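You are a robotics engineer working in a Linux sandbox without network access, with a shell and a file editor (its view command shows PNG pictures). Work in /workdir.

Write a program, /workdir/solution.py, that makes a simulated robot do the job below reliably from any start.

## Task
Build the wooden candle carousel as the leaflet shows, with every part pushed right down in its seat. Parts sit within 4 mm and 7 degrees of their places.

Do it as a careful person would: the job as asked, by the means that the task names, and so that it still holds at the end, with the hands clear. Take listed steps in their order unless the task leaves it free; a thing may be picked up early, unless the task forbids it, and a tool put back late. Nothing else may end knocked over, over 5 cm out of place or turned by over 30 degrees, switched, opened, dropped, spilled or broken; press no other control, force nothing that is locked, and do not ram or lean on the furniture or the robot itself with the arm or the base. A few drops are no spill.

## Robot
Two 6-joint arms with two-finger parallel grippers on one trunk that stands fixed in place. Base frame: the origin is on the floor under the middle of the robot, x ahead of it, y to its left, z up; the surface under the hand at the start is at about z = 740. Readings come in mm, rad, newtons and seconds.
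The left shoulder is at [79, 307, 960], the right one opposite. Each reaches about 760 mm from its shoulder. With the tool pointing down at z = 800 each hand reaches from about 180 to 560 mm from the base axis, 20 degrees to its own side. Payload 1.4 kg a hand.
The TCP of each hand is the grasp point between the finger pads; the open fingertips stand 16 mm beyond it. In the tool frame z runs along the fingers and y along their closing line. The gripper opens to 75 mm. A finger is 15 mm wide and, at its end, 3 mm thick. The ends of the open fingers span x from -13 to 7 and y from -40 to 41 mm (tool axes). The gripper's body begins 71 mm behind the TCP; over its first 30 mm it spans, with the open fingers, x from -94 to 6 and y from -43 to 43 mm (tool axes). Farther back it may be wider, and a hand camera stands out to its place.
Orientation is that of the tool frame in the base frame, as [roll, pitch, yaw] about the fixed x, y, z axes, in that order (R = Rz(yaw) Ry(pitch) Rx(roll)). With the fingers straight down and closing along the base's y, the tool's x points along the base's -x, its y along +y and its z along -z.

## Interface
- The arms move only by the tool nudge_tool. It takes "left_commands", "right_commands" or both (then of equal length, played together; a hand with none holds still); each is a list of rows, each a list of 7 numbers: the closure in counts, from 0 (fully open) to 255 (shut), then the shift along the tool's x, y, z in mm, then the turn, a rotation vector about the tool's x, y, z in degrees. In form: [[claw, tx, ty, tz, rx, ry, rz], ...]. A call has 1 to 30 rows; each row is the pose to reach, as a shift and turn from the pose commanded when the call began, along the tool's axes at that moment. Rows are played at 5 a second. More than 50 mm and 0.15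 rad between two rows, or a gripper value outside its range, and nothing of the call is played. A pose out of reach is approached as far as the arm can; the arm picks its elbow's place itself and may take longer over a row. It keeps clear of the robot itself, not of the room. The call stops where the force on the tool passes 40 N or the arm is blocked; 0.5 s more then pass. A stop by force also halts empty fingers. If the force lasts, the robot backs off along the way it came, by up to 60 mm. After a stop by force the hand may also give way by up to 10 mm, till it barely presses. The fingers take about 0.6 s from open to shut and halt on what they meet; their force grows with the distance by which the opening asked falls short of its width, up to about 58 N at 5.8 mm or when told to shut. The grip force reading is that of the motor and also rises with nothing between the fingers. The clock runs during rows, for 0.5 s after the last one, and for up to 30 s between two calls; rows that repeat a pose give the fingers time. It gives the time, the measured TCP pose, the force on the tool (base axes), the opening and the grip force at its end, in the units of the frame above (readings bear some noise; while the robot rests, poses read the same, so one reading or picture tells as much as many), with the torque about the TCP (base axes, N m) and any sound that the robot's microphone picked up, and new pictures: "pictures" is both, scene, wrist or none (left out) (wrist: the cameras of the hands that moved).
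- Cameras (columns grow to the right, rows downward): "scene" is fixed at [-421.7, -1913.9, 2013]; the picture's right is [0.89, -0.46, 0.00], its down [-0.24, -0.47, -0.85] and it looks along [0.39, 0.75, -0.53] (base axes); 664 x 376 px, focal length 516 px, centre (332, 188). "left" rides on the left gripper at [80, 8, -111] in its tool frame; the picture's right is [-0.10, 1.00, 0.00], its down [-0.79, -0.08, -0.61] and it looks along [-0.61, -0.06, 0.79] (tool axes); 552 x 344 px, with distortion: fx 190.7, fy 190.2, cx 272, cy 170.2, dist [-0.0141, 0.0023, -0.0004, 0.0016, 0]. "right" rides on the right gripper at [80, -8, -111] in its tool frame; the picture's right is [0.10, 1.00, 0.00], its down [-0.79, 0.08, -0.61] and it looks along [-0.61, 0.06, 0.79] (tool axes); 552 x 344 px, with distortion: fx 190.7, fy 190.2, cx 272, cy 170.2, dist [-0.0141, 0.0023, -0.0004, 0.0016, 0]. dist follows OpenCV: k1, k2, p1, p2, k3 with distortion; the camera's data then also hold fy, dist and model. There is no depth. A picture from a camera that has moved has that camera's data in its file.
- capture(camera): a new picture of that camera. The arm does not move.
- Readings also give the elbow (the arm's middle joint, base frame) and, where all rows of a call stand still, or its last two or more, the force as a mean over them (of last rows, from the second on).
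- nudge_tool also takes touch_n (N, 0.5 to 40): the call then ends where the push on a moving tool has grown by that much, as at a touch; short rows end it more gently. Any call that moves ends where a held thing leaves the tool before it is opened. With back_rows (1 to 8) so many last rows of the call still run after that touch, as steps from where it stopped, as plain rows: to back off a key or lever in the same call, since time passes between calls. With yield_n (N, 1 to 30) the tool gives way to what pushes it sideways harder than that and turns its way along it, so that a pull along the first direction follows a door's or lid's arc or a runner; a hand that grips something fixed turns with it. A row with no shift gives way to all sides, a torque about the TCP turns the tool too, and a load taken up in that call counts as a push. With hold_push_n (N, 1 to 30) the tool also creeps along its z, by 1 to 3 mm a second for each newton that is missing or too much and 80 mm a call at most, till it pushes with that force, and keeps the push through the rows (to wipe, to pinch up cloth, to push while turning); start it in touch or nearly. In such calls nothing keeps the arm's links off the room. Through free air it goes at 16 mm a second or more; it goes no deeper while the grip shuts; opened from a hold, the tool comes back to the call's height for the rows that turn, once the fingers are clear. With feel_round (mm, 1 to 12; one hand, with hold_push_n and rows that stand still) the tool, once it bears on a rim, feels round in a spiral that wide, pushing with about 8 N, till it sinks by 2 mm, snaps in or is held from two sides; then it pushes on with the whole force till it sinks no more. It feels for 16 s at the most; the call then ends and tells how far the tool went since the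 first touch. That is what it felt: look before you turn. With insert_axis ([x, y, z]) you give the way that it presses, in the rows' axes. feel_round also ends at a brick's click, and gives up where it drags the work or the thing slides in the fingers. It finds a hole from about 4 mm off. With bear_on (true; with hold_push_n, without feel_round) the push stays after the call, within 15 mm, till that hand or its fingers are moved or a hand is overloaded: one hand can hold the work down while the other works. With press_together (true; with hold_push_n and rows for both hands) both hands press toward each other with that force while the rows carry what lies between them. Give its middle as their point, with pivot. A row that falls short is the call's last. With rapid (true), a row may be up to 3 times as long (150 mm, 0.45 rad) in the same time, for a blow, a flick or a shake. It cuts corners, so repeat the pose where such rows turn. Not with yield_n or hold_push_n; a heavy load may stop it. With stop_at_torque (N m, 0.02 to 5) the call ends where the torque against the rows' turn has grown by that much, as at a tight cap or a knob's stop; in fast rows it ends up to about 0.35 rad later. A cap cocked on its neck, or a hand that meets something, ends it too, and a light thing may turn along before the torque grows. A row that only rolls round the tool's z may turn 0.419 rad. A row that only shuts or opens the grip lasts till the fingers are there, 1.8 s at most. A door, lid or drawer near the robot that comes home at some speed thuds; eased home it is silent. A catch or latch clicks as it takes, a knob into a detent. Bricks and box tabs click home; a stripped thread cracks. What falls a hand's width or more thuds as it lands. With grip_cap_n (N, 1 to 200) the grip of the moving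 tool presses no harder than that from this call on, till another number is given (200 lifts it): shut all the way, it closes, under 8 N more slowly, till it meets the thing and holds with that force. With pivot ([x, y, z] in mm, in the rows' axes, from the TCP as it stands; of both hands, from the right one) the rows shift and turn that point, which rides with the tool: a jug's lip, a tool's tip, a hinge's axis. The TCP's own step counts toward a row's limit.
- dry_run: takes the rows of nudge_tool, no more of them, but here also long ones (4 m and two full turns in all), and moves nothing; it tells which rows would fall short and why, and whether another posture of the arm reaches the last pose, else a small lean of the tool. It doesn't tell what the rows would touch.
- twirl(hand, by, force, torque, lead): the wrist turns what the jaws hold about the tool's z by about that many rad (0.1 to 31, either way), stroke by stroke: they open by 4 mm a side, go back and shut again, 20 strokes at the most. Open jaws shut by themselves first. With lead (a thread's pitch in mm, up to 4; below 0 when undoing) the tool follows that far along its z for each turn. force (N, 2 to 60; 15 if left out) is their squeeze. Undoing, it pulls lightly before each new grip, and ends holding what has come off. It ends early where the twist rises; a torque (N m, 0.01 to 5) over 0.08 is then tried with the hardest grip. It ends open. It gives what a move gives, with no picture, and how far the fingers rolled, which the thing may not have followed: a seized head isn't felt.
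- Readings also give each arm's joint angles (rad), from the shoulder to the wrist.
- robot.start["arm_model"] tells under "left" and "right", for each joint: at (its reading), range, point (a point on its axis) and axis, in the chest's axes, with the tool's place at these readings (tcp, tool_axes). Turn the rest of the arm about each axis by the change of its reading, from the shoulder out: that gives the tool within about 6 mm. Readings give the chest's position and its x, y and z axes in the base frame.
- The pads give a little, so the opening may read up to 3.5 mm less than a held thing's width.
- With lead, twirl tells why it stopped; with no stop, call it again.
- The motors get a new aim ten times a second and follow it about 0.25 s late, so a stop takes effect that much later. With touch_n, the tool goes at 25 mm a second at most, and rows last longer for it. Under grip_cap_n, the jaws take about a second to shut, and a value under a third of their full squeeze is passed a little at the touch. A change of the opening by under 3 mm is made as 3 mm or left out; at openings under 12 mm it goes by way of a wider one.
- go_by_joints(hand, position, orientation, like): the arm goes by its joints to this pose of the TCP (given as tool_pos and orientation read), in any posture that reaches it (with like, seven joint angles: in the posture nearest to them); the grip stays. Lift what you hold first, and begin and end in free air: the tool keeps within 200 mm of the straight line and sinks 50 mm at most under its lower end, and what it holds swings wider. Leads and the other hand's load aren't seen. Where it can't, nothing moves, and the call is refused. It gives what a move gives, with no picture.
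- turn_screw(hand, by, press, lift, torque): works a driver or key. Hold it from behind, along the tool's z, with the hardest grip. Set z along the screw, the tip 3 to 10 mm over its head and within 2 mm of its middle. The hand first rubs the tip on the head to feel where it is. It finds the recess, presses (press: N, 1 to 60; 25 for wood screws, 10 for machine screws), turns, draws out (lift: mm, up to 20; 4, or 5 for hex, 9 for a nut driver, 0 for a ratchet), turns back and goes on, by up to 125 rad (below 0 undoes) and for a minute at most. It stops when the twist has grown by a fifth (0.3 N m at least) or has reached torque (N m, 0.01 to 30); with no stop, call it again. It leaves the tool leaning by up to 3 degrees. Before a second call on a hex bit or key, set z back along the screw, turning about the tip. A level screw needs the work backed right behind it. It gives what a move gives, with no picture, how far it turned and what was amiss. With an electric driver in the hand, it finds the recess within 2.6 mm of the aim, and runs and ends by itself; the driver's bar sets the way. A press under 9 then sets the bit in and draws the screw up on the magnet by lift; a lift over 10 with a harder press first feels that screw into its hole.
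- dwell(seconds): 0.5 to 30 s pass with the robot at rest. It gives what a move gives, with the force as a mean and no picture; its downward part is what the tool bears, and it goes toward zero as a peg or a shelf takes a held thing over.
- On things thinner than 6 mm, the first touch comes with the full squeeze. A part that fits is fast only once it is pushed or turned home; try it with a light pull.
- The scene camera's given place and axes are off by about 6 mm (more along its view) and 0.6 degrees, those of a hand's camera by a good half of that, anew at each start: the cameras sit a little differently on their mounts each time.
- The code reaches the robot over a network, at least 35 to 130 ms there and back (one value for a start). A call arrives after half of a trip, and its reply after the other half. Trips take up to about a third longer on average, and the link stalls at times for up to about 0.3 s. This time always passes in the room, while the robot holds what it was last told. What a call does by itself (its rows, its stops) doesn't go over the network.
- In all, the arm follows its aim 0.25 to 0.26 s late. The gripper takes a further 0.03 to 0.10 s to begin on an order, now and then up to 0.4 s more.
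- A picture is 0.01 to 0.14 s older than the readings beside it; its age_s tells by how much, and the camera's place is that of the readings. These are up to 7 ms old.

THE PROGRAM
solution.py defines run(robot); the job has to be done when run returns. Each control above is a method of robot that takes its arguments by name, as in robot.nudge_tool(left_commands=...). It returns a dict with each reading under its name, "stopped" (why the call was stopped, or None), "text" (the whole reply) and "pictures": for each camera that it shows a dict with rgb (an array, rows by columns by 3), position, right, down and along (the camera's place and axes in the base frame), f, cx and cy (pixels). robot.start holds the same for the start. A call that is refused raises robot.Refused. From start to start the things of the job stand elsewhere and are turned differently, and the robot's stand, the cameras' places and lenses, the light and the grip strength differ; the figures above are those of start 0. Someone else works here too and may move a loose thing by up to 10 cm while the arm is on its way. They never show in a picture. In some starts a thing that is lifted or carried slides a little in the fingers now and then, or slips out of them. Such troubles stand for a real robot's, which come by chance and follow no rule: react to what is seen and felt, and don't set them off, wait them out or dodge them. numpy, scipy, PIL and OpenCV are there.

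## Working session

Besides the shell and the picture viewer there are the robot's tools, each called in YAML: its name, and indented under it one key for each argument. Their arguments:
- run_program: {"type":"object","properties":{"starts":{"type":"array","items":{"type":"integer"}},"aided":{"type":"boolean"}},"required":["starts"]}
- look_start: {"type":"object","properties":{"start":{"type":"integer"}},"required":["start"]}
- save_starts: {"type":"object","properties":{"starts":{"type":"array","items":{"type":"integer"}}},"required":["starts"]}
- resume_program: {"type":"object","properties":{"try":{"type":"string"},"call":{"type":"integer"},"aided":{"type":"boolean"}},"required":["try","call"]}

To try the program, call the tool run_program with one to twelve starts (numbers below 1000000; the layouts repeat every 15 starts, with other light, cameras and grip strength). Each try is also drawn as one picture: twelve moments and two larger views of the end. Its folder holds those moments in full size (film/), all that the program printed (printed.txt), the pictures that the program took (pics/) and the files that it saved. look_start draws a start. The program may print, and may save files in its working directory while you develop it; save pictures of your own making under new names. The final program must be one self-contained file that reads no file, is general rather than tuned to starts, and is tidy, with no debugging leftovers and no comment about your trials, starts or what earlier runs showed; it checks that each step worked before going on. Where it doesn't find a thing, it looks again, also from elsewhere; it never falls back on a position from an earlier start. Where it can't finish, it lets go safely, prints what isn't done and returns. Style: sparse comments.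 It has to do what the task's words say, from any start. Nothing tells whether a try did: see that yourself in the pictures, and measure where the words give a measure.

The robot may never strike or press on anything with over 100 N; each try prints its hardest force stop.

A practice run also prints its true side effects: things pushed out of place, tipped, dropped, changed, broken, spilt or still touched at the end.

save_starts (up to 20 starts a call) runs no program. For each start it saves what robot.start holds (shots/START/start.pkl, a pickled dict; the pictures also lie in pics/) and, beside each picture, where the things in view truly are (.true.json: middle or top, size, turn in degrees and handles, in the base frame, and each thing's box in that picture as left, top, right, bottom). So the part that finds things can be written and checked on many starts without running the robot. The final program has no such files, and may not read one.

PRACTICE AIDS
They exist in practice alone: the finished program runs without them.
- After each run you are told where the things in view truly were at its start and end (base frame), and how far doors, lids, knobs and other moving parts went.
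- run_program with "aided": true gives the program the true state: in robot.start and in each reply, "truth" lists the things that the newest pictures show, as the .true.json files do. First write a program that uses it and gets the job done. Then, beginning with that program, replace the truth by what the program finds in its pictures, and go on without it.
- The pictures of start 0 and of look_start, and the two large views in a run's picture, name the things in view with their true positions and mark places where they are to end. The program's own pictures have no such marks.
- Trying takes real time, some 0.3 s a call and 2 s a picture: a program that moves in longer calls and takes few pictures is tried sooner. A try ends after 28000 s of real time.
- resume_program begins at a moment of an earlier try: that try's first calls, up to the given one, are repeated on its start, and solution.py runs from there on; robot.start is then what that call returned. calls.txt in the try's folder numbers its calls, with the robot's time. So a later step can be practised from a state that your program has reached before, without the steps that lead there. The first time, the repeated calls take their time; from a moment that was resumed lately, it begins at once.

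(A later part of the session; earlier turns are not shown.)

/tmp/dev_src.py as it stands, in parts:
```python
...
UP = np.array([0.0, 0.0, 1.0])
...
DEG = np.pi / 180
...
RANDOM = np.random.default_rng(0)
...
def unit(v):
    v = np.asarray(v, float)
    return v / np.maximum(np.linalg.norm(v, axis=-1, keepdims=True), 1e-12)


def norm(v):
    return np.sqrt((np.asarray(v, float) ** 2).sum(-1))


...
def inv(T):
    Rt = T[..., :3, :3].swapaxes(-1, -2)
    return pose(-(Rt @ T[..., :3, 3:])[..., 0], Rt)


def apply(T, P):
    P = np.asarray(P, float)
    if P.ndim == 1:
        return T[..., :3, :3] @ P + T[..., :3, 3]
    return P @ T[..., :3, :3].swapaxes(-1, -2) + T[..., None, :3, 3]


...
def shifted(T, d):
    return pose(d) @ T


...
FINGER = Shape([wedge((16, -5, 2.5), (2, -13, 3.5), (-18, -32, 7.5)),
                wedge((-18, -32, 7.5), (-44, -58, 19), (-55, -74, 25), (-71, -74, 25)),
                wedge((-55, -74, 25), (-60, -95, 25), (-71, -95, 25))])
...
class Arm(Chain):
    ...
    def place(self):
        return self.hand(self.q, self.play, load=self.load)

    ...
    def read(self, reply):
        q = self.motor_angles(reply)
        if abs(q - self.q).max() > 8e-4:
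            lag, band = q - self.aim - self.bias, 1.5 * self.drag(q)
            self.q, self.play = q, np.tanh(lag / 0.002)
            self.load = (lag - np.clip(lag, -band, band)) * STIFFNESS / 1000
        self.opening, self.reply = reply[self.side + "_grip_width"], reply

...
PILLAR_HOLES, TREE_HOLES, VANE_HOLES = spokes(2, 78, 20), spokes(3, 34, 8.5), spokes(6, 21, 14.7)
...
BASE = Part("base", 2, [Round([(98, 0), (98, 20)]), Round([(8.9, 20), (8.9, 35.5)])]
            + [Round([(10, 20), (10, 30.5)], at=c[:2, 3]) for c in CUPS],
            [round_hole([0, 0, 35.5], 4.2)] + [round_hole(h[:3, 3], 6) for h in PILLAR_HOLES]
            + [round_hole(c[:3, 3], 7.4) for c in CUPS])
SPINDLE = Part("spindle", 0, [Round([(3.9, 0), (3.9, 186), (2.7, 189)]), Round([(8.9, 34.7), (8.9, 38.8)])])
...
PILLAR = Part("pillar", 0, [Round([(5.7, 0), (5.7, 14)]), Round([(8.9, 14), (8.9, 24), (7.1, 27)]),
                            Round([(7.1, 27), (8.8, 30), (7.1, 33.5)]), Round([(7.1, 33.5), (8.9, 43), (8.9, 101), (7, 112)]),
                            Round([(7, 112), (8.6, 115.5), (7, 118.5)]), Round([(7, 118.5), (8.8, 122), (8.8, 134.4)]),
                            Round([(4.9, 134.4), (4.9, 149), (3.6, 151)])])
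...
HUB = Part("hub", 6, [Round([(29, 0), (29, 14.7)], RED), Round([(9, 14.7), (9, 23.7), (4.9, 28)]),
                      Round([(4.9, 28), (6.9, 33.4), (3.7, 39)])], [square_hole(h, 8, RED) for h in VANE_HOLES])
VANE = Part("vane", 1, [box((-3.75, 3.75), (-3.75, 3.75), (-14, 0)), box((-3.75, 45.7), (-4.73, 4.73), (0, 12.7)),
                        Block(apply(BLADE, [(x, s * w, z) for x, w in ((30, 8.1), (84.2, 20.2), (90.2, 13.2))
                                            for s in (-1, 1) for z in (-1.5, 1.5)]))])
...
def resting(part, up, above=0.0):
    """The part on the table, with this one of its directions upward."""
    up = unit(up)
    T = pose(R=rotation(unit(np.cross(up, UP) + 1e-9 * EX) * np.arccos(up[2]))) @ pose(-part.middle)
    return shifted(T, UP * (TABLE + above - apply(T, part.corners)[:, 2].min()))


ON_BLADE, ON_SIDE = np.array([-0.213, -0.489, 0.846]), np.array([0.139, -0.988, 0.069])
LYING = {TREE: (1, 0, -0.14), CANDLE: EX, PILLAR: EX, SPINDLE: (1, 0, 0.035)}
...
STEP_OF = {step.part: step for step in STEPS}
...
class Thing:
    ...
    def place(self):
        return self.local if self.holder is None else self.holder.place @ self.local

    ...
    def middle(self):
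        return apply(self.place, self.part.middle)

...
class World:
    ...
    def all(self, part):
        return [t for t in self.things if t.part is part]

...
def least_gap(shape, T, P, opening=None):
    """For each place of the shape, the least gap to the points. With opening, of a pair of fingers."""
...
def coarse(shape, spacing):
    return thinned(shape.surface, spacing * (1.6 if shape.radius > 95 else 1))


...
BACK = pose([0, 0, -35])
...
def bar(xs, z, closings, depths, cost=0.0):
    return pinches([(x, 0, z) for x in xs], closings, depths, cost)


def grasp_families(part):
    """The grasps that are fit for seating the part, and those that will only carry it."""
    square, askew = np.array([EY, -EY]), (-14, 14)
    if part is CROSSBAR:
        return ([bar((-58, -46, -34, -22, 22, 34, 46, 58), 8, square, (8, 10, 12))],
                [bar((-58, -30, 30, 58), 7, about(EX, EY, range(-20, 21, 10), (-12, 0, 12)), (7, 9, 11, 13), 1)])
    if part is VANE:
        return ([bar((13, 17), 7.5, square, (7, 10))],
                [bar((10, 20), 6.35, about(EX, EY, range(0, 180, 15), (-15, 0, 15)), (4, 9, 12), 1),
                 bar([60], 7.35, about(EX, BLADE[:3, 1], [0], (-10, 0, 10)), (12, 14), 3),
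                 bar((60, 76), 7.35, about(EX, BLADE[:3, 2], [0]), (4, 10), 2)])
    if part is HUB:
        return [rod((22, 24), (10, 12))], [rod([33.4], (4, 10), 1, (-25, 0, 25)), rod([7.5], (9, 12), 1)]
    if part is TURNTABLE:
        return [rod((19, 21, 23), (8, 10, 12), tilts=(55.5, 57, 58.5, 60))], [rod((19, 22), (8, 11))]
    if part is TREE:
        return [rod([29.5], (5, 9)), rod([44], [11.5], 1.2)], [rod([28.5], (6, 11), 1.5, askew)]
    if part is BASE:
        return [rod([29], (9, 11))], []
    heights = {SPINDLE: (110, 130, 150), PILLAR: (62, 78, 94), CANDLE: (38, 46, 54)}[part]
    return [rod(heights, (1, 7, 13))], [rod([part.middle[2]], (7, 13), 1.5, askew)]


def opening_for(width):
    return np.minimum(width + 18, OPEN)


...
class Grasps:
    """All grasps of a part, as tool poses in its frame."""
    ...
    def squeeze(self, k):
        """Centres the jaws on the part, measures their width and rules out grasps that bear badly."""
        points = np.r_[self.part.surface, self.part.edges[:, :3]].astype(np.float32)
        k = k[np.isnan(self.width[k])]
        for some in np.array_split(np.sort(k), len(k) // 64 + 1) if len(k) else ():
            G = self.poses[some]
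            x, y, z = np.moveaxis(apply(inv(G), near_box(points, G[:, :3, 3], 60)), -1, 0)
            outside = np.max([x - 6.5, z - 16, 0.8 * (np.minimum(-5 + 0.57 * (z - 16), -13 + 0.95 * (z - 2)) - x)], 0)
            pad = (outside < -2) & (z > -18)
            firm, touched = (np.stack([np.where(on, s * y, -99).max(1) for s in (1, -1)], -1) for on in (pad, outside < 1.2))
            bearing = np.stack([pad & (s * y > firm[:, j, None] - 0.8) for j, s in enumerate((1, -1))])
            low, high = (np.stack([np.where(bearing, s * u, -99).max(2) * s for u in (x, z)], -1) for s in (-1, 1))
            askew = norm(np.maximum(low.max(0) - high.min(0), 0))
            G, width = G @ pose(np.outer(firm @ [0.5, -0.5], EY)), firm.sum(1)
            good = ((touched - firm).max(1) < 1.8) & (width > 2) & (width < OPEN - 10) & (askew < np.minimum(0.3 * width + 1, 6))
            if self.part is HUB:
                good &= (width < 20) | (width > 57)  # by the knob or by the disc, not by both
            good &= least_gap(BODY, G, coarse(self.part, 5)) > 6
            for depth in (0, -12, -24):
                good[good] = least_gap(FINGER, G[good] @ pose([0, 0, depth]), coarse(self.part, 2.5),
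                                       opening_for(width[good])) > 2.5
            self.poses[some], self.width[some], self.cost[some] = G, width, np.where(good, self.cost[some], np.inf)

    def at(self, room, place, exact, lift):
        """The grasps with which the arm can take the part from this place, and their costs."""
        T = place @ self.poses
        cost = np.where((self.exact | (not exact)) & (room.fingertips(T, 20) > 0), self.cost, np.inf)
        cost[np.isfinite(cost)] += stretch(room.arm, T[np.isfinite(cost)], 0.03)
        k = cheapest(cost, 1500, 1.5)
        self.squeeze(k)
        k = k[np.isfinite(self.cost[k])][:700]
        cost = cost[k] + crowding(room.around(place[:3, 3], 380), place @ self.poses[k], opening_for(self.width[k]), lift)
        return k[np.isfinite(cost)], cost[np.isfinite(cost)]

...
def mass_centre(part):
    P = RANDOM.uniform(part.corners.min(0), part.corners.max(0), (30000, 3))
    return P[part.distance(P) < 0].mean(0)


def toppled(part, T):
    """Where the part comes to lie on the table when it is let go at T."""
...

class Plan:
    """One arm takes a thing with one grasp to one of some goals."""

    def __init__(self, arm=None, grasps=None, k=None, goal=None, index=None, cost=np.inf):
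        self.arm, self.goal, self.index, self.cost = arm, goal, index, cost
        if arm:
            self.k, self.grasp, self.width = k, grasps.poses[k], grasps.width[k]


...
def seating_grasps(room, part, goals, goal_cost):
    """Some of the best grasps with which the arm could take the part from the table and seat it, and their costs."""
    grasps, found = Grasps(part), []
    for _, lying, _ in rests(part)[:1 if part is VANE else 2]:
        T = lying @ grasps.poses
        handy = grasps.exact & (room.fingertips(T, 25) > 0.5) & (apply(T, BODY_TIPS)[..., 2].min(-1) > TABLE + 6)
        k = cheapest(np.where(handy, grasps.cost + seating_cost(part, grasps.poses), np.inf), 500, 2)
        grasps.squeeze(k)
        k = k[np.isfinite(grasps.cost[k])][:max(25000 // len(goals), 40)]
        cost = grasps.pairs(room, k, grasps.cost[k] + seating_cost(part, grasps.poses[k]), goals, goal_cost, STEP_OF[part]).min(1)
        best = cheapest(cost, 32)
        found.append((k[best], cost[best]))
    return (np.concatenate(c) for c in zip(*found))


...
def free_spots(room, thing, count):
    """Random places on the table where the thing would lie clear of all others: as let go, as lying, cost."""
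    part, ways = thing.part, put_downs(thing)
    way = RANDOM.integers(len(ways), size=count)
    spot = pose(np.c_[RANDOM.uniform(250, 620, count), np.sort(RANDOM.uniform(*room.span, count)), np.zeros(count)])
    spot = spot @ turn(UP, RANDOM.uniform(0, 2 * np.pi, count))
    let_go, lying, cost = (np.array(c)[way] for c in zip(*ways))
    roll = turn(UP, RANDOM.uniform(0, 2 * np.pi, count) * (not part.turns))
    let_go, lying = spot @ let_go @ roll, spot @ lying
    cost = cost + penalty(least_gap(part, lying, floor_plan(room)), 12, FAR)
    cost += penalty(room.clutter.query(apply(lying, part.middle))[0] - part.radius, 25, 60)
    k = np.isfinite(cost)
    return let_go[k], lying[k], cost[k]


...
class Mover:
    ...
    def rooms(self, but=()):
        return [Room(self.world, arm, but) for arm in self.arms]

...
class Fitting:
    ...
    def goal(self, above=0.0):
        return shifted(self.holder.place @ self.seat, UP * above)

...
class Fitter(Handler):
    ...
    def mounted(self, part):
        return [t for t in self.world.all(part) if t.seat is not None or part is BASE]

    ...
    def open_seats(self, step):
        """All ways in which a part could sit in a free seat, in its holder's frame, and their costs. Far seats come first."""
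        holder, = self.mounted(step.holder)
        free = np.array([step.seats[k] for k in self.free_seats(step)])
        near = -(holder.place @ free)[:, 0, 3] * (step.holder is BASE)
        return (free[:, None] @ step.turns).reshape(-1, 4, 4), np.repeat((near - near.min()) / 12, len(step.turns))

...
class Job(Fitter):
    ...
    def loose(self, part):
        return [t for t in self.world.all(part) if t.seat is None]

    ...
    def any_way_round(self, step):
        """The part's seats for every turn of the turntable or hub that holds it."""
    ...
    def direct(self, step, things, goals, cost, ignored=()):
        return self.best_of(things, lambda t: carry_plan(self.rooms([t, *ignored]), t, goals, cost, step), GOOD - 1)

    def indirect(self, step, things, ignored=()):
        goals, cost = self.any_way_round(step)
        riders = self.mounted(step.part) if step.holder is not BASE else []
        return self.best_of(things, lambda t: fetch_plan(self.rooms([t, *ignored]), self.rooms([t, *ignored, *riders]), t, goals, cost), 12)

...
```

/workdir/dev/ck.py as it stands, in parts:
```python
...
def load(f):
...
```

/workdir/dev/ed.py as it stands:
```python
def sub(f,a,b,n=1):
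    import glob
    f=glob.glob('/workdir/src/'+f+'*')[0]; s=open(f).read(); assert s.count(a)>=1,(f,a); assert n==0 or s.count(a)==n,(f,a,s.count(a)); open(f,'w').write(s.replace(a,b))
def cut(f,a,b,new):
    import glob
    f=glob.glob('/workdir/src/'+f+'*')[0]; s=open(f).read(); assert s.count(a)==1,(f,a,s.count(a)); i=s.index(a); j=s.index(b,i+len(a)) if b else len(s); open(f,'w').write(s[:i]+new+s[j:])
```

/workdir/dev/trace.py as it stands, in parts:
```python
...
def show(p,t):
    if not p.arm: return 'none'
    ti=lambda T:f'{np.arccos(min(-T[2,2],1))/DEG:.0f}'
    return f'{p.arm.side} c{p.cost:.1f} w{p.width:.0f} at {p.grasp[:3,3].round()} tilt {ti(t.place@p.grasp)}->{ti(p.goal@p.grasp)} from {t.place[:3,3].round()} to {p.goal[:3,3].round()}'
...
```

```bash
cd /workdir && cat src/62_find.py src/60_survey.py
```

```text
# ---------------------------------------------------------------- finding things

CELL = 2.0
LEVELS = np.array([1, 7, 13, 19, 25, 31, 38, 46, 56])
WORKPLACE = (180, -860), (860, 860)
SEATED = np.array([1.2, 1.2, 0.8, 0.015, 0.015, 0.03])
EASE = {TREE: 1.3}  # dark on dark shows fewer edges


def stances(part, usual):
    """How a part may lie: as it usually does, or as it may after a fall."""
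    if part is VANE and usual:
        ways = (ON_BLADE, 0), (ON_BLADE, 8), (ON_SIDE, 0), (ON_SIDE, 10), (UP, 0), (UP, 10), (ON_BLADE * [0, 1, 1], 0)
        return [resting(part, up, above) for up, above in ways]
    if part is VANE:
        ups = [(0.15, 0.99, 0), (0, 0.72, -0.69), (0, 0.27, -0.96), (0.2, -0.3, 0.9), (-0.1, -0.85, 0.5), ON_BLADE, ON_SIDE]
        return [resting(part, up, above) for up in ups for above in (4, 20)]
    lying = [LYING[part]] if part in LYING else []
    if usual:
        return [resting(part, up) for up in [UP] * (part is not SPINDLE) + lying]
    others = {CROSSBAR: [UP, EY], HUB: [UP, (1, 0, -1.6)], TURNTABLE: [UP, (1, 0, -2)]}.get(part, lying)
    return [resting(part, up, above) for up in others for above in (0, 20)]


@functools.cache
def leeway(part):
    return np.array([4, 4, 4, 0.22, 0.13, 0.07] if part is VANE else [3.5, 3.5, 0.5, 0.004, 0.004, 3.5 / part.radius])


def warps(view, low, size, levels):
    """For each level, the pixels that show the cells of a map, and how well."""
    axes = [a + (4 * np.arange(n // 4) + 1.5) * CELL for a, n in zip(low, size)]
    for level in levels:
        P = np.stack(np.meshgrid(*axes, TABLE + level, indexing="ij"), -1)[:, :, 0]
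        yield (cv2.resize(a.astype(np.float32), size[::-1]) for a in (view.project(P), view.sight(P)))


class Relief:
    """The views laid over each other as seen from above, level by level: their colours and edges."""

    def __init__(self, views, low, high):
        self.views, self.low = views, np.array(low, float)
        self.size = tuple(int(n) * 4 for n in np.ceil((high - self.low) / (4 * CELL)))
        self.maps = np.zeros((len(LEVELS), *self.size, 7), np.float16)
        for k, level in enumerate(LEVELS):
            total, weights = np.zeros((*self.size, 7), np.float32), np.full(self.size, 1e-4, np.float32)
            for view in views:
                (uv, sight), = warps(view, self.low, self.size, [level])
                x, y, w, h = cv2.boundingRect((sight > 0.15).astype(np.uint8))
                if w and h:
                    part = np.s_[y:y + h, x:x + w]
                    weight = cv2.erode(sight[part], np.ones((7, 7))) ** 3
                    rgb, colours = (cv2.remap(image, uv[part], None, cv2.INTER_LINEAR) for image in (view.rgb, view.colours))
                    total[part] += np.dstack([colours / np.float32(255), edges(rgb, 0.06)]) * weight[..., None]
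                    weights[part] += weight
            total /= weights[..., None]
            self.maps[k] = np.dstack([cv2.GaussianBlur(total[..., :5], (0, 0), 0.7), cv2.GaussianBlur(total[..., 5:], (0, 0), 0.9)])

    def cells(self, P):
        return np.round((P[..., :2] - self.low) / CELL).astype(int)

    def erase(self, part, T):
        """Takes a known thing out of the maps."""
        for corners in part.hulls:
            P = apply(T, corners)
            rim, inner = cv2.convexHull(self.cells(P)[:, ::-1].astype(np.int32)), np.zeros(self.size, np.uint8)
            cv2.fillConvexPoly(inner, rim, 1)
            edge = cv2.polylines(inner * 0, [rim], True, 1, 3) > 0
            for level, maps in zip(TABLE + LEVELS, self.maps):
                if level < P[:, 2].max() + 10:
                    maps[edge, 5:] *= 0.25
                if level < P[:, 2].max() - 2 + 12 * (part is VANE):
                    maps[inner > 0] = 0

    def candidates(self, part, rest, centre, reach):
        """The best yaw and score of each likely place of a part that rests like this."""
        eye = apply(inv(rest), UP * 1e4)
        rows = part.outline(eye)
        rows = rows[~part.hides(eye, rows[:, :3]) & (rows[:, 10] < 2) & (apply(rest, rows[:, :3])[:, 2] < TABLE + 66)]
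        if not len(rows):
            return np.zeros((0, 4, 4)), np.zeros(0)
        rows = rows[RANDOM.permutation(len(rows))[:96]]
        P, along, out = apply(rest, rows[:, :3]), rows[:, 3:6] @ rest[:3, :3].T, rows[:, 6:9] @ rest[:3, :3].T
        normal = unit(np.cross(along, UP))
        normal *= np.sign((normal * out).sum(1))[:, None]
        level, colour = abs(P[:, 2:] - TABLE - LEVELS).argmin(1), rows[:, 9].astype(int)
        own = self.maps[int(np.median(level)), :, :, np.bincount(colour).argmax()] > 0.35
        spots = np.argwhere(cv2.dilate(own.astype(np.uint8), np.ones((9, 9)))[::2, ::2]) * 2
        spots = spots[norm(spots * CELL + self.low - centre[:2]) < reach]
        upright = abs(rest[2, 2]) > 0.99
        turns = 1 if not upright else part.turns or 1e3
        yaws = np.linspace(0, 2 * np.pi / turns, int(2 * np.pi / turns * norm(P[:, :2]).max() / 4.5) + 1, endpoint=False)
        flat, strides = self.maps.ravel(), np.array([self.size[1], 1]) * 7
        first, scores = (spots @ strides).astype(np.int32)[:, None], np.zeros((len(yaws), len(spots)))
        for score, R in zip(scores, rotation(np.outer(yaws, UP))):
            n = normal @ R.T
            terms = [(0, 5, n[:, 1] ** 2 - n[:, 0] ** 2), (0, 6, 2 * n[:, 0] * n[:, 1]), (-3, colour, 0.35 + 0 * level),
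                     (4, colour, -0.12 + 0 * level)]
            where = np.stack([np.round((P @ R.T + n * d)[:, :2] / CELL).astype(int) @ strides + level * self.maps[0].size + channel
                              for d, channel, _ in terms], 1).astype(np.int32)
            weight = np.stack([w for *_, w in terms], 1).astype(np.float32)
            k = np.arange(len(spots))
            for count in (16, len(P)):
                found = flat.take(first[k] + where[:count].ravel(), mode="clip") @ weight[:count].ravel() / min(count, len(P))
                score[k], k = found * (count == len(P)), k[np.argsort(-found)[:len(k) // 12 + 60]]
        order = np.argsort(-scores, axis=None)[:1200]
        yaw, spot = np.unravel_index(order, scores.shape)
        return pose(np.c_[spots[spot] * CELL + self.low, 0 * spot]) @ turn(UP, yaws[yaw]) @ rest, scores.ravel()[order]

    def guesses(self, part, rests, centre, reach, count):
        places, scores = (np.concatenate(c) for c in zip(*(self.candidates(part, rest, centre, reach) for rest in rests)))
        axis = places[:, :3, 0] if part.turns else places[:, :3, 2]
        middles, chosen = apply(places, part.middle), []
        for k in np.argsort(-scores):
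            if len(chosen) < count and not any(norm(middles[k] - middles[j]) < 5 + part.radius / 6 and axis[k] @ axis[j] > 0.96
                                               and places[k, :3, 2] @ places[j, :3, 2] > 0.9 for j in chosen):
                chosen.append(k)
        return places[chosen]


def best_views(views, part, T, count):
    sight = np.array([view.sight(apply(T, part.corners[::len(part.corners) // 12 + 1])).mean() for view in views])
    return [views[k] for k in np.argsort(-sight)[:count] if sight[k] > 0.25 * sight.max()]


def twist_spread(part, T, sizes):
    """The covariance of the twist of a part that may shift and turn so much about its middle, along its level axes."""
    axes = turn(UP, np.arctan2(T[1, 0], T[0, 0]))[:3, :3]
    A = carried(-T[:3, :3] @ part.middle) @ np.kron(np.eye(2), axes) * sizes
    return A @ A.T


def examine(part, T, views, others, sizes, wide=True):
    """The place near T that suits the views best, and how well it does."""
    views, spread = best_views(views, part, T, 5), twist_spread(part, T, sizes)
    if not views:
        return T, 0.0
    others = [(shape, at) for shape, at in others if norm(at[:3, 3] - T[:3, 3]) < shape.radius + 200]
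    guess = search([(part, T)], views[:4], others, spread, (2.5, 1.5, 1.5, 0.8, 0.8), others) if wide else T
    cameras = np.diag(np.tile(np.r_[[0.3] * 3, [1.2e-3] * 3, 1e-3, 0.1, 0.1] ** 2, len(views)))
    (place,), _, _, seen = align([part], [T], [guess], views, others, block_diag(spread, cameras))
    return place, agreement(seen)[0] * EASE.get(part, 1)


def overlap(a, A, b, B):
    """The share of one part's surface that lies inside the other."""
    if norm(apply(A, a.middle) - apply(B, b.middle)) > a.radius + b.radius:
        return 0.0
    return (b.gap(apply(inv(B) @ A, coarse(a, 4))) < (3 if a is b else -1.5)).mean()


def seat_at(part, T, holders):
    """Among the bodies, the one that has a seat for the part at T."""
    for store, seats in (STORED.get(part, (None, ())), BUILT.get(part, (None, ()))):
        for k, (shape, at) in enumerate(holders):
            if shape is store and T[2, 2] > 0.99 and any(norm((at @ seat - T)[:3, 3]) < 4 for seat in seats):
                return k


def is_supported(part, T, others):
    P = apply(T, coarse(part, 2.5))
    low = P[:, 2].min() - TABLE
    return -3 < low and (low < 3 or any(shape.gap(apply(inv(at), P)).min() < 3 for shape, at in others))


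def is_possible(part, T, others):
    if seat_at(part, T, others) is not None:
        return all(overlap(part, T, *body) < 0.12 for body in others if body[0] is part)
    return all(overlap(part, T, *body) < 0.12 for body in others) and is_supported(part, T, others)


def find(relief, part, count, known, centre, reach):
    """Up to so many parts that aren't yet known: their places, and how well they suit the pictures."""
    found, tried = [], []
    for stage, least in ((STORED, 0.5 if part is VANE else 0.38), ("usual", 0.52), (BUILT, 0.47), ("usual", 0.47),
                         ("fallen", 0.47), ("wider", 0.36)):
        if len(found) == count:
            break
        others = known + [(part, T) for T, _ in found]
        if stage in (STORED, BUILT):
            store, seats = stage.get(part, (None, ()))
            tried += [examine(part, at @ seat, relief.views, others, SEATED, False) for shape, at in known if shape is store
                      for seat in seats if norm(apply(at @ seat, part.middle)[:2] - centre[:2]) < reach]
        elif stage == "wider":
            likely = [T for T, _ in sorted(tried, key=lambda t: -t[1]) if all(overlap(part, T, *body) < 0.3 for body in others)]
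            tried += [examine(part, T, relief.views, others, leeway(part) * [4, 1.5, 1, 1, 1, 1.5]) for T in likely[:4] * 2]
        elif stances(part, stage == "usual"):
            wanted = (count - len(found) + 2) * (5 if part is VANE else 2)
            guesses = relief.guesses(part, stances(part, stage == "usual"), centre, reach, wanted)
            tried += [examine(part, T, relief.views, others, leeway(part)) for T in guesses]
        rated = [(T, score - 0.12 * ramp(norm((T[:3, 3] - centre)[:2]), 300, 500)) for T, score in tried]
        for T, score in sorted(rated, key=lambda t: -t[1]):
            if len(found) < count and score > least and is_possible(part, T, others):
                found.append((T, score))
                others.append((part, T))
                relief.erase(part, T)
    return found


def find_kit(views, known, wanted):
    """Looks all over the table for the parts that are wanted besides the known ones."""
    relief, found = Relief(views, *WORKPLACE), []
    for body in known:
        relief.erase(*body)
    for part, count in wanted.items():
        bodies = known + [(p, T) for p, T, _ in found]
        beside = BASE if part in (RACK, BOARD) else BOARD if part in (VANE, CROSSBAR) else RACK
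        centre = next((T[:3, 3] for p, T in bodies if p is beside), np.array([480, 0, TABLE]))
        for reach in (460, 2000):
            more = find(relief, part, count, bodies, centre, reach) if count else []
            found += [(part, T, score) for T, score in more]
            bodies, count = bodies + [(part, T) for T, _ in more], count - len(more)
    return found


def find_clutter(views, known):
    """Points on all else that stands on the table. The wider a thing, the taller it is taken to be."""
    low, size = np.array([200.0, -900.0]), (360, 900)
    total = np.full((*size, 3), [0, 0.01, 0.01], np.float32)
    for view in views:
        (uv, sight), = warps(view, low, size, [4])
        open_to_view = cv2.erode(view.clear_of_hand * (1 - view.covered(known)), np.ones((5, 5)))
        seen = cv2.remap(np.dstack([view.colours[..., WHITE:], 255 * open_to_view]), uv, None, cv2.INTER_LINEAR) / 255
        total += seen * (seen[..., 2] * cv2.erode(sight, np.ones((7, 7))))[..., None]
    white, bare = np.moveaxis(total[..., :2] / total[..., 2:], -1, 0)
    taken = (bare < 0.3).astype(np.uint8)
    for part, T in known:
        for corners in part.hulls:
            rim = cv2.convexHull(((apply(T, corners)[:, :2] - low) / CELL)[:, ::-1].round().astype(np.int32))
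            cv2.polylines(cv2.fillConvexPoly(taken, rim, 0), [rim], True, 0, 8)
    taken = cv2.morphologyEx(cv2.morphologyEx(taken, cv2.MORPH_OPEN, np.ones((2, 2))), cv2.MORPH_CLOSE, np.ones((5, 5)))
    patches, count = ndimage.label(taken)
    sheets = np.zeros(size, np.uint8)
    for k in np.nonzero(ndimage.sum_labels(white, patches, np.arange(count) + 1) * CELL ** 2 > 8000)[0]:
        cv2.fillConvexPoly(sheets, cv2.convexHull(np.argwhere(patches == k + 1)[:, ::-1].astype(np.int32)), 1)
    height = np.maximum(np.minimum(2.5 * ndimage.distance_transform_edt(taken, CELL) + 12 * taken, 150),
                        np.minimum(3.2 * ndimage.distance_transform_edt(sheets, (CELL, 4 * CELL)), 270))
    points = []
    for z in range(6, 270, 8):
        shell = (height > z) & (cv2.erode(height, np.ones((3, 3))) <= z + 8)
        points.append(thinned(table_of(np.argwhere(shell) * CELL + low, TABLE + z), 7 + z / 14))
    return np.concatenate(points)

# ---------------------------------------------------------------- survey

# From the shoulder, outward positive: azimuth, radius, height, tilt, lean, roll.
SURVEY = [(48, 480, 1015, 32, 0, 95), (22, 530, 1010, 41, 12, 105), (-6, 520, 1030, 39, -12, 100), (-34, 540, 1015, 42, 5, 90),
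          (-55, 380, 1020, 18, 0, 20), (-30, 290, 1015, 4, -14, -45), (-8, 400, 1070, 28, 10, 0), (12, 240, 1010, -2, 0, 25),
          (45, 320, 1030, 12, 16, -20), (30, 500, 1020, 36, -8, -90), (0, 540, 1010, 41, 10, -105), (-28, 500, 1040, 38, -10, -100),
          (-48, 520, 1015, 38, 0, -80)]


def survey_poses(arm):
    poses = []
    for azimuth, radius, height, tilt, lean, roll in SURVEY:
        azimuth, lean, roll = np.array([azimuth, lean, roll]) * arm.sign * DEG
        spot = [*arm.points[0, :2] + radius * np.array([np.cos(azimuth), np.sin(azimuth)]), height]
        poses.append(pose(spot) @ aimed(azimuth, tilt * DEG) @ turn(EX, lean) @ turn(UP, roll))
    return np.array(poses)


def survey(arms):
    """Pictures of the table from well above all things, one arm at a time."""
    views = [arm.view() for arm in arms]
    for arm in arms:
        arm.move(arm.path([arm.q, parked(arm)], 40))
    for arm in arms:
        for q in arm.solve(survey_poses(arm))[0]:
            arm.move(arm.path([arm.q, q], 40))
            views.append(arm.view())
        arm.move(arm.path([arm.q, parked(arm)], 40))
    return views
```

```bash
cd /workdir && cat dev/ck.py; ls /tmp/k2 /tmp/k10 | tr '\n' ' ' | cut -c1-600; grep -n "seat vane\|spun -\?[0-9]\|^ *[0-9.]* *spun [-0-9]" /tmp/k10/log.txt /tmp/k2/log.txt | cut -c1-140;  grep "grasp vane" /tmp/k10/log.txt | head -12 | cut -c1-140; grep "grasp vane" /tmp/k2/log.txt | head -8 | cut -c1-140
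```

```text
# load(ckfile) -> Job with restored state and no robot
import sys,os,pickle; sys.path.insert(0,'/workdir/dev'); from build import source
open('/tmp/dev_src.py','w').write(source(True)); exec(compile(source(True),'/tmp/dev_src.py','exec')); RESUME=None; LOGNAME='/dev/stdout'
exec(compile(open('/workdir/dev/trace.py').read(),'/workdir/dev/trace.py','exec'))
class Fake:
    class Refused(Exception): pass
def load(f):
    global JOB
    Fake.start=pickle.load(open(os.path.dirname(f)+'/start.pkl','rb')); JOB=Job(Fake()); D=pickle.load(open(f,'rb')); v=None
    if isinstance(D,tuple):
        D,side,pic=D[:3]
        if D['clutter'] is None: D['clutter']=pickle.load(open(os.path.dirname(f)+'/ck001.pkl','rb'))['clutter']; D['P']=D['P'].astype(float)
    restore(JOB,D)
    if os.path.basename(f)[0]=='v':
        a=JOB.arms[SIDES.index(side)]; pic['rgb']=cv2.imdecode(pic['rgb'],1); JOB.v=View(pic,a,a.q,a.play,a.opening); JOB.a=a
    return JOB
def topmap(job,s=1.0):
    w=job.world; im=np.zeros((int(620*s),int(1400*s),3),np.uint8)+40; px=lambda P:(np.c_[700-P[:,1],800-P[:,0]]*s).round().astype(np.int32)
    for P in w.clutter[np.argsort(w.clutter[:,2])]: cv2.circle(im,tuple(px(P[None])[0]),1,tuple(map(int,cv2.applyColorMap(np.uint8([[min(P[2]-740,255)]]),cv2.COLORMAP_JET)[0,0])),-1)
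    for t in w.things:
        for h in t.part.hulls: cv2.polylines(im,[cv2.convexHull(px(apply(t.place,h)))],True,(255,255,255) if t.seat is None else (0,255,0),1)
    return im
if __name__=='__main__' and len(sys.argv)>1 and sys.argv[0].endswith('ck.py'):
    ims=[topmap(load(f),.6) for f in sys.argv[1:]]; ims+=[ims[0]*0]*(len(ims)%2)
    cv2.imwrite('/workdir/v/a.png',np.vstack([np.hstack(ims[i:i+2]) for i in range(0,len(ims),2)]))
/tmp/k10: ck001.pkl ck002.pkl ck003.pkl ck004.pkl ck005.pkl ck006.pkl ck007.pkl ck008.pkl ck009.pkl ck010.pkl ck011.pkl ck012.pkl ck013.pkl ck014.pkl ck015.pkl ck016.pkl ck017.pkl ck018.pkl ck019.pkl ck020.pkl ck021.pkl ck022.pkl ck023.pkl ck024.pkl ck025.pkl ck026.pkl ck027.pkl ck028.pkl ck029.pkl ck030.pkl ck031.pkl ck032.pkl ck033.pkl ck034.pkl ck035.pkl ck036.pkl ck037.pkl ck038.pkl ck039.pkl ck040.pkl ck041.pkl ck042.pkl ck043.pkl log.txt sends.txt start.pkl  /tmp/k2: ck001.pkl ck002.pkl ck003.pkl ck004.pkl ck005.pkl ck006.pkl ck007.pkl ck008.pkl ck009.pkl ck010.pkl ck011.pkl ck012.pkl ck
/tmp/k10/log.txt:190: 865.2 seat vane [515.6  53.9 924.5] 0.0
/tmp/k10/log.txt:202: 920.0 seat vane [520.1  33.3 924.4] 0.0
/tmp/k10/log.txt:214: 977.5 seat vane [530.7  67.9 924.3] 0.6
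/tmp/k10/log.txt:226:1035.6   spun -11 [  0.    0.    0.   -0.   -0.  -11.2]
/tmp/k10/log.txt:246:1097.4   spun 74 [ 0.   0.   0.   0.1  0.2 74.1]
/tmp/k10/log.txt:255:1114.5 seat vane [529.2  67.6 924.2] 0.3
/tmp/k10/log.txt:278:1216.4   spun -16 [  0.    0.    0.   -0.   -0.1 -15.6]
/tmp/k2/log.txt:63: 290.5   spun 74 [ 0.   0.   0.   0.2  0.3 74.1]
/tmp/k2/log.txt:194: 883.3 seat vane [511.9 -97.  925.1] 0.0
/tmp/k2/log.txt:206: 939.2 seat vane [ 470.3 -102.9  925. ] 0.0
/tmp/k2/log.txt:229:1026.2 seat vane [ 483.4 -119.6  924.8] 0.2
/tmp/k2/log.txt:252:1121.1   spun 74 [ 0.   0.   0.  -0.1  0.1 74.1]
/tmp/k2/log.txt:261:1140.2 seat vane [ 471.7 -108.4  924.7] 0.0
 846.2 grasp vane left c1.2 w9 at [22.  0. 16.] tilt 50->30 from [403.  62. 753.] to [516.  54. 925.]
 898.8 grasp vane right c1.4 w9 at [23.  0. 16.] tilt 56->38 from [ 424. -286.  755.] to [520.  33. 924.]
 952.8 grasp vane left c2.2 w9 at [19.  0. 16.] tilt 56->38 from [ 372. -156.  754.] to [531.  68. 924.]
1035.6 grasp vane right c2.5 w9 at [13.  0. 18.] tilt 0->32 from [ 486. -291.  766.] to [ 351. -230.  754.]
1097.4 grasp vane left c2.2 w9 at [19.  0. 16.] tilt 57->38 from [ 348. -232.  754.] to [529.  68. 924.]
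1150.3 grasp vane right c2.5 w9 at [12.  0. 14.] tilt 30->30 from [ 667. -180.  756.] to [352. -78. 754.]
1216.4 grasp vane right c1.3 w9 at [10.  0. 14.] tilt 30->30 from [350. -81. 754.] to [351. -47. 754.]
1250.2 grasp vane right c1.4 w9 at [10.  0. 14.] tilt 30->30 from [349. -50. 754.] to [351.  53. 754.]
1275.7 grasp vane right c1.5 w9 at [15.  0. 14.] tilt 29->29 from [350.  50. 754.] to [328.  74. 754.]
1301.0 grasp vane right c1.4 w9 at [11.  0. 14.] tilt 29->29 from [327.  71. 754.] to [311. 105. 754.]
1326.3 grasp vane right c1.4 w9 at [10.  0. 14.] tilt 30->30 from [310. 102. 754.] to [306.  83. 754.]
1351.4 grasp vane right c1.3 w9 at [10.  0. 14.] tilt 30->30 from [305.  80. 754.] to [301. 125. 754.]
 863.1 grasp vane right c1.1 w9 at [12.  0. 16.] tilt 35->30 from [ 367. -336.  754.] to [512. -97. 925.]
 917.9 grasp vane right c2.1 w9 at [19.  0. 17.] tilt 41->15 from [ 667. -335.  755.] to [ 470. -103.  925.]
 975.4 grasp vane right c3.7 w15 at [13. -4. 14.] tilt 34->35 from [ 576. -476.  753.] to [ 356. -216.  754.]
1012.3 grasp vane right c1.5 w9 at [22.  0. 16.] tilt 51->30 from [ 352. -216.  754.] to [ 483. -120.  925.]
1060.2 grasp vane right c4.2 w16 at [ 16. -10.  12.] tilt 29->29 from [ 634. -391.  754.] to [ 369. -532.  754.]
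1121.1 grasp vane right c1.0 w9 at [22.  0. 16.] tilt 51->30 from [ 367. -530.  754.] to [ 472. -108.  925.]
1175.8 grasp vane right c15.1 w13 at [14.  5. 17.] tilt 35->35 from [ 509. -280.  755.] to [ 388. -265.  757.]
1210.9 grasp vane right c24.0 w13 at [ 19. -12.   6.] tilt 8->8 from [ 409. -430.  745.] to [ 374. -464.  749.]
```

```bash
cd /workdir && export OMP_NUM_THREADS=1 OPENBLAS_NUM_THREADS=1; grep -n "## ck" /tmp/k2/log.txt | awk '$2>1130 && $2<1260' | cut -c1-60; grep -n "## ck" /tmp/k10/log.txt | awk '$2>1200 && $2<1280' | cut -c1-60; cat > /tmp/d1.py <<'E'
exec(open('/workdir/dev/ck.py').read())
import glob
for f in sys.argv[1:]:
    j=load(f); step=STEP_OF[VANE]
    print(f,[(t.seat,t.middle.round()) for t in j.world.all(VANE)]); print(j.mounted(HUB)[0].place.round(2), j.mounted(BASE)[0].middle)
    goals,cost=j.any_way_round(step); riders=j.mounted(VANE); t=j.loose(VANE)[0]
    for room in j.rooms([t,*riders]):
        k,c=seating_grasps(room,VANE,goals,cost); print(room.arm.side,len(k),np.sort(c)[:3])
    print(show(*j.direct(step,j.loose(VANE),goals,cost,riders))); print(show(*j.direct(step,j.loose(VANE),goals,cost)))
    seats,c=j.open_seats(step); print(show(*j.direct(step,j.loose(VANE),j.mounted(HUB)[0].place@seats,c)), (j.mounted(HUB)[0].place@seats)[:,:3,3])
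E
python3 /tmp/d1.py /tmp/k2/ck040.pkl /tmp/k10/ck040.pkl | cat
```

```text
/tmp/k2/ck040.pkl [(0, array([498., -36., 927.])), (3, array([ 484., -164.,  927.])), (None, array([ 263., -113.,  752.])), (2, array([ 432., -126.,  927.])), (None, array([344.,  88., 751.])), (4, array([ 543., -138.,  927.]))]
[[   0.1   -1.    -0.   491. ]
 [   1.     0.1   -0.  -100.2]
 [   0.    -0.     1.   910. ]
 [   0.     0.     0.     1. ]] [ 491.1 -100.   756.4]
left 10 [0.7 0.9 0.9]
right 32 [0.6 0.6 0.6]
none
none
none [[474.1 -87.7 924.7]
 [510.2 -91.8 924.7]]
/tmp/k10/ck040.pkl [(2, array([533., 112., 926.])), (3, array([478.,  77., 926.])), (4, array([481.,  13., 926.])), (None, array([368., 151., 747.])), (5, array([538., -17., 927.])), (None, array([ 596., -368.,  750.]))]
[[  0.9   0.5  -0.  535.2]
 [ -0.5   0.9   0.   47.5]
 [  0.   -0.    1.  909.5]
 [  0.    0.    0.    1. ]] [535.4  47.6 755.8]
left 22 [0.5 0.6 0.8]
right 10 [0.7 0.8 0.9]
right c0.9 w9 at [ 5.  0. 14.] tilt 47->52 from [362. 108. 754.] to [553.  59. 925.]
left c1.3 w9 at [18.  0. 16.] tilt 51->30 from [362. 108. 754.] to [517.  57. 925.]
none [[553.8  37.8 924.2]
 [552.9  58.8 924.2]]
```

```bash
cd /workdir && export OMP_NUM_THREADS=1 OPENBLAS_NUM_THREADS=1; cat > /tmp/d2.py <<'E'
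exec(open('/workdir/dev/ck.py').read())
import glob
print(mass_centre(VANE))
for a in range(0,360,15):
    for pitch in (-0.2,):
        up=unit([pitch,np.sin(a*DEG),np.cos(a*DEG)]); T=resting(VANE,up); L=toppled(VANE,T)
        print(a,L[2,:3].round(2),round(L[2,3],1),'com',round(apply(T,mass_centre(VANE))[2]-740,1),round(apply(L,mass_centre(VANE))[2]-740,1))
for N in range(15):
    print(N,[tuple(T[2,:3].round(1).tolist()) for n,T in pickle.load(open(f'/workdir/v/found{N}.pkl','rb')) if n=='vane' and T[2,2]<.99 and norm(T[2,:3]-ON_BLADE)>.15])
for f in sorted(glob.glob('/tmp/k2/ck*'))[22:30]:
    j=load(f); print(f[-9:],[(t.place[2,:3].round(2),t.place[:3,3].round()) for t in j.loose(VANE)])
E
python3 /tmp/d2.py | cat
```

```text
[39.5  0.   5.8]
0 [-0.2 -0.5  0.8] 754.5 com 18.5 11.0
15 [-0.2 -0.5  0.8] 754.5 com 22.4 11.0
30 [-0.2 -0.5  0.8] 754.5 com 25.4 11.0
45 [ 0.1  1.  -0. ] 745.4 com 27.3 11.3
60 [ 0.1  1.  -0. ] 745.2 com 27.9 11.2
75 [ 0.   0.8 -0.6] 751.2 com 27.9 9.3
90 [ 0.   0.7 -0.7] 752.2 com 26.7 8.2
105 [ 0.   0.7 -0.7] 752.2 com 24.2 8.2
120 [-0.   0.7 -0.7] 752.2 com 20.7 8.2
135 [ 0.   0.7 -0.7] 752.2 com 16.4 8.2
150 [ 0.   0.3 -1. ] 753.5 com 12.7 7.9
165 [ 0.   0.3 -1. ] 753.5 com 16.7 7.9
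180 [-0.   0.3 -1. ] 753.5 com 21.4 7.9
195 [-0.   0.3 -1. ] 753.5 com 25.2 7.9
210 [ 0.   0.3 -1. ] 753.5 com 27.9 7.9
225 [-0.   0.3 -1. ] 753.5 com 29.3 7.9
240 [ 0.1 -1.   0.1] 745.2 com 29.3 11.1
255 [ 0.1 -1.   0.1] 745.2 com 28.7 11.1
270 [ 0.1 -1.   0.1] 745.2 com 26.7 11.1
285 [ 0.1 -1.   0.1] 745.2 com 23.4 11.1
300 [-0.2 -0.5  0.8] 754.5 com 19.2 11.0
315 [-0.2 -0.5  0.8] 754.5 com 14.3 11.0
330 [-0.2 -0.5  0.8] 754.5 com 11.7 11.0
345 [-0.2 -0.5  0.8] 754.5 com 13.9 11.0
0 []
1 [(0.1, -0.4, 0.9)]
2 [(0.1, -1.0, 0.1), (0.1, -0.1, 1.0)]
3 [(0.1, -1.0, 0.1)]
4 [(0.1, -1.0, 0.1), (-0.0, -0.4, 0.9)]
5 []
6 [(0.1, -1.0, 0.1)]
7 [(0.1, -1.0, -0.0), (0.1, -1.0, 0.1)]
8 [(0.1, -1.0, 0.1), (0.0, -0.9, 0.3)]
9 [(0.1, -1.0, 0.1), (0.2, -1.0, 0.0), (-0.1, 0.3, 1.0)]
10 [(0.1, -1.0, 0.0)]
11 [(0.1, -0.9, 0.3)]
12 [(-0.1, -0.7, 0.7), (0.1, -1.0, 0.1), (0.2, -0.9, 0.3), (0.1, -1.0, -0.0)]
13 [(-0.0, -0.5, 0.8)]
14 [(0.1, -1.0, 0.1), (0.1, -1.0, 0.1)]
ck023.pkl [(array([ 0.1, -1. ,  0.1]), array([ 409., -430.,  745.])), (array([ 0.1, -0.1,  1. ]), array([ 509., -280.,  755.]))]
ck024.pkl [(array([ 0.1, -1. ,  0.1]), array([ 409., -430.,  745.])), (array([ 0.1,  1. , -0.1]), array([ 356., -236.,  747.]))]
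ck025.pkl [(array([ 0.1, -1. ,  0.1]), array([ 371., -463.,  745.])), (array([ 0.1,  1. , -0.1]), array([ 356., -236.,  747.]))]
ck026.pkl [(array([ 0.1, -1. ,  0.1]), array([298.,  40., 745.])), (array([ 0.1,  1. , -0.1]), array([ 356., -236.,  747.]))]
ck027.pkl [(array([-0. ,  0.3, -1. ]), array([266., -43., 754.])), (array([ 0.1,  1. , -0.1]), array([ 356., -236.,  747.]))]
ck028.pkl [(array([-0. ,  0.3, -1. ]), array([266., -43., 754.])), (array([-0. ,  0.3, -1. ]), array([ 300., -404.,  754.]))]
ck029.pkl [(array([-0. ,  0.3, -1. ]), array([290., -45., 754.])), (array([-0. ,  0.3, -1. ]), array([ 300., -404.,  754.]))]
ck030.pkl [(array([-0. ,  0.3, -1. ]), array([290., -45., 754.])), (array([-0. ,  0.3, -1. ]), array([ 340., -420.,  754.]))]
```

```bash
cd /workdir && python3 - <<'E'
exec(open('dev/ed.py').read())
cut('55_','@functools.cache\ndef rests(part):','class Plan:','''def let_fall(part, up, heights, cost=0):
    """Letting the part go with this side up: as it is let go, as it comes to lie, and a cost."""
    let_go = resting(part, up)
    lying = toppled(part, let_go)
    cost += (let_go - lying)[2] @ [*mass_centre(part), 1] / 2.5
    if part is VANE:
        cost += 6 * np.arccos(min(lying[2, :3] @ ON_BLADE, 1))
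    return [(shifted(let_go, UP * height), lying, cost + height / 2.5) for height in heights]


@functools.cache
def rests(part):
    """Ways to set a part on the table."""
    if part is VANE:
        ups = [(pitch, np.sin(a), np.cos(a)) for a in np.arange(0, 360, 15) * DEG for pitch in (-0.2, -0.7)]
        return [(resting(part, ON_BLADE),) * 2 + (0,)] + [way for up in ups for way in let_fall(part, up, (0.5, 4, 8), 0.5)]
    ups = [(UP, 0)] * (part not in (PILLAR, SPINDLE)) + [(LYING.get(part), 1)] * (part in LYING)
    return [(resting(part, up), resting(part, up), cost) for up, cost in ups]


def put_downs(thing, count):
    """So many of these ways and of letting the thing go as it is, the handier ones more often."""
    part, up = thing.part, thing.place[2, :3]
    let_go, lying, cost = (np.array(c) for c in zip(*rests(part), *let_fall(part, up, (2, 10), 7)))
    turned = np.arccos(np.clip(let_go[:, 2, :3] @ up, -1, 1)) * (part is VANE)
    odds = np.exp(-cost / 5 - 2.5 * np.maximum(turned - 0.7, 0))
    odds[0] *= 8 if part is VANE else 1
    way = RANDOM.choice(len(odds), count, p=odds / odds.sum())
    return let_go[way], lying[way], cost[way]


''')
sub('55_','''    part, ways = thing.part, put_downs(thing)
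    way = RANDOM.integers(len(ways), size=count)
''','''    part, (let_go, lying, cost) = thing.part, put_downs(thing, count)
''')
sub('55_','''    let_go, lying, cost = (np.array(c)[way] for c in zip(*ways))
''','')
sub('50_','''            self.poses[some], self.width[some], self.cost[some] = G''','''            if self.part is VANE:
                beside = np.concatenate(apply(inv(VANE_HOLES[0]) @ VANE_HOLES[1::4], coarse(VANE, 2.5)))
                self.exact[some] &= np.min([least_gap(FINGER, T, beside, opening_for(width)) for T in (G, G @ BACK)], 0) > 1.5
            self.poses[some], self.width[some], self.cost[some] = G''')
sub('50_','''        k = k[np.isfinite(self.cost[k])][:700]''','''        k = k[np.isfinite(self.cost[k]) & (self.exact[k] | (not exact))][:700]''')
sub('55_','''k = k[np.isfinite(grasps.cost[k])][:max(''','''k = k[np.isfinite(grasps.cost[k]) & grasps.exact[k]][:max(''')
sub('50_','bar((13, 17), 7.5, square, (7, 10))','bar((13, 17, 22), 7.5, square, (7, 10))')
E
export OMP_NUM_THREADS=1 OPENBLAS_NUM_THREADS=1; cat > /tmp/d3.py <<'E'
exec(open('/workdir/dev/ck.py').read())
g=Grasps(VANE); k=np.nonzero(g.exact)[0]; g.squeeze(k); k=k[np.isfinite(g.cost[k])]
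G=g.poses[k]; tilt=np.round(np.arctan2(G[:,0,2],-G[:,2,2])/DEG,1); x=(G[:,:3,3]+G[:,:3,2]*8.5)[:,0]
for t in np.unique(tilt):
    if abs(t)<70: print(t,(tilt==t).sum(),g.exact[k][tilt==t].sum(),np.unique(x[(tilt==t)&g.exact[k]].round()))
t=time.time(); rests(VANE); print(time.time()-t)
for f in sys.argv[1:]:
    j=load(f); step=STEP_OF[VANE]
    for t in j.loose(VANE):
      for _ in range(2):
        p,_=j.indirect(step,[t]); print(t.place[2,:3].round(2),show(p,t), p.arm and (p.goal[2,:3].round(2),p.lying[2,:3].round(2)))
E
python3 /tmp/d3.py /tmp/k2/ck023.pkl /tmp/k2/ck027.pkl | cat
```

```text
-60.0 3 3 [12. 16. 18.]
-52.5 1 1 [16.]
-45.0 2 2 [12. 14.]
-37.5 4 4 [12. 14. 18. 23.]
-30.0 5 5 [12. 13. 16. 17. 21.]
-22.5 5 5 [13. 17. 18.]
-15.0 5 5 [13. 16. 17.]
-7.5 6 6 [13. 14. 17.]
0.0 9 8 [13. 17. 22.]
7.5 8 6 [13. 16. 17.]
15.0 8 4 [13. 17.]
22.5 8 4 [13. 17.]
30.0 8 4 [13. 14. 17. 18.]
37.5 8 4 [12. 14. 16. 18.]
45.0 8 4 [12. 14. 16. 18.]
52.5 8 2 [16. 18.]
60.0 8 0 []
67.5 8 0 []
0.7652697563171387
[ 0.1 -1.   0.1] right c7.0 w16 at [ 19. -12.   7.] tilt 8->46 from [ 409. -430.  745.] to [ 224. -325.  758.] (array([-0.2, -0.7,  0.7]), array([-0.2, -0.5,  0.8]))
[ 0.1 -1.   0.1] right c5.9 w16 at [ 21. -12.   7.] tilt 3->47 from [ 409. -430.  745.] to [ 370. -186.  758.] (array([-0.2, -0.7,  0.7]), array([-0.2, -0.5,  0.8]))
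[ 0.1 -0.1  1. ] right c7.1 w13 at [14.  5. 17.] tilt 35->56 from [ 509. -280.  755.] to [ 297. -194.  757.] (array([-0.2, -0.2,  0.9]), array([-0.2, -0.5,  0.8]))
[ 0.1 -0.1  1. ] right c8.2 w13 at [14.  5. 17.] tilt 35->56 from [ 509. -280.  755.] to [399. 276. 757.] (array([-0.2, -0.2,  0.9]), array([-0.2, -0.5,  0.8]))
[-0.   0.3 -1. ] right c34.2 w14 at [ 4.  1. -4.] tilt 27->65 from [266. -43. 754.] to [264. 237. 780.] (array([-0.2, -0.8, -0.5]), array([ 0.1, -1. ,  0.1]))
[-0.   0.3 -1. ] right c34.2 w13 at [20.  3. -5.] tilt 3->20 from [266. -43. 754.] to [ 330. -106.  766.] (array([-0.2,  0.5, -0.8]), array([ 0. ,  0.3, -1. ]))
[ 0.1  1.  -0.1] right c10.3 w3 at [77.  9. 12.] tilt 39->49 from [ 356. -236.  747.] to [ 338. -164.  765.] (array([-0.2,  0.2,  0.9]), array([-0.2, -0.5,  0.8]))
[ 0.1  1.  -0.1] right c10.3 w3 at [77.  9. 12.] tilt 39->49 from [ 356. -236.  747.] to [ 288. -219.  765.] (array([-0.2,  0.2,  0.9]), array([-0.2, -0.5,  0.8]))
```

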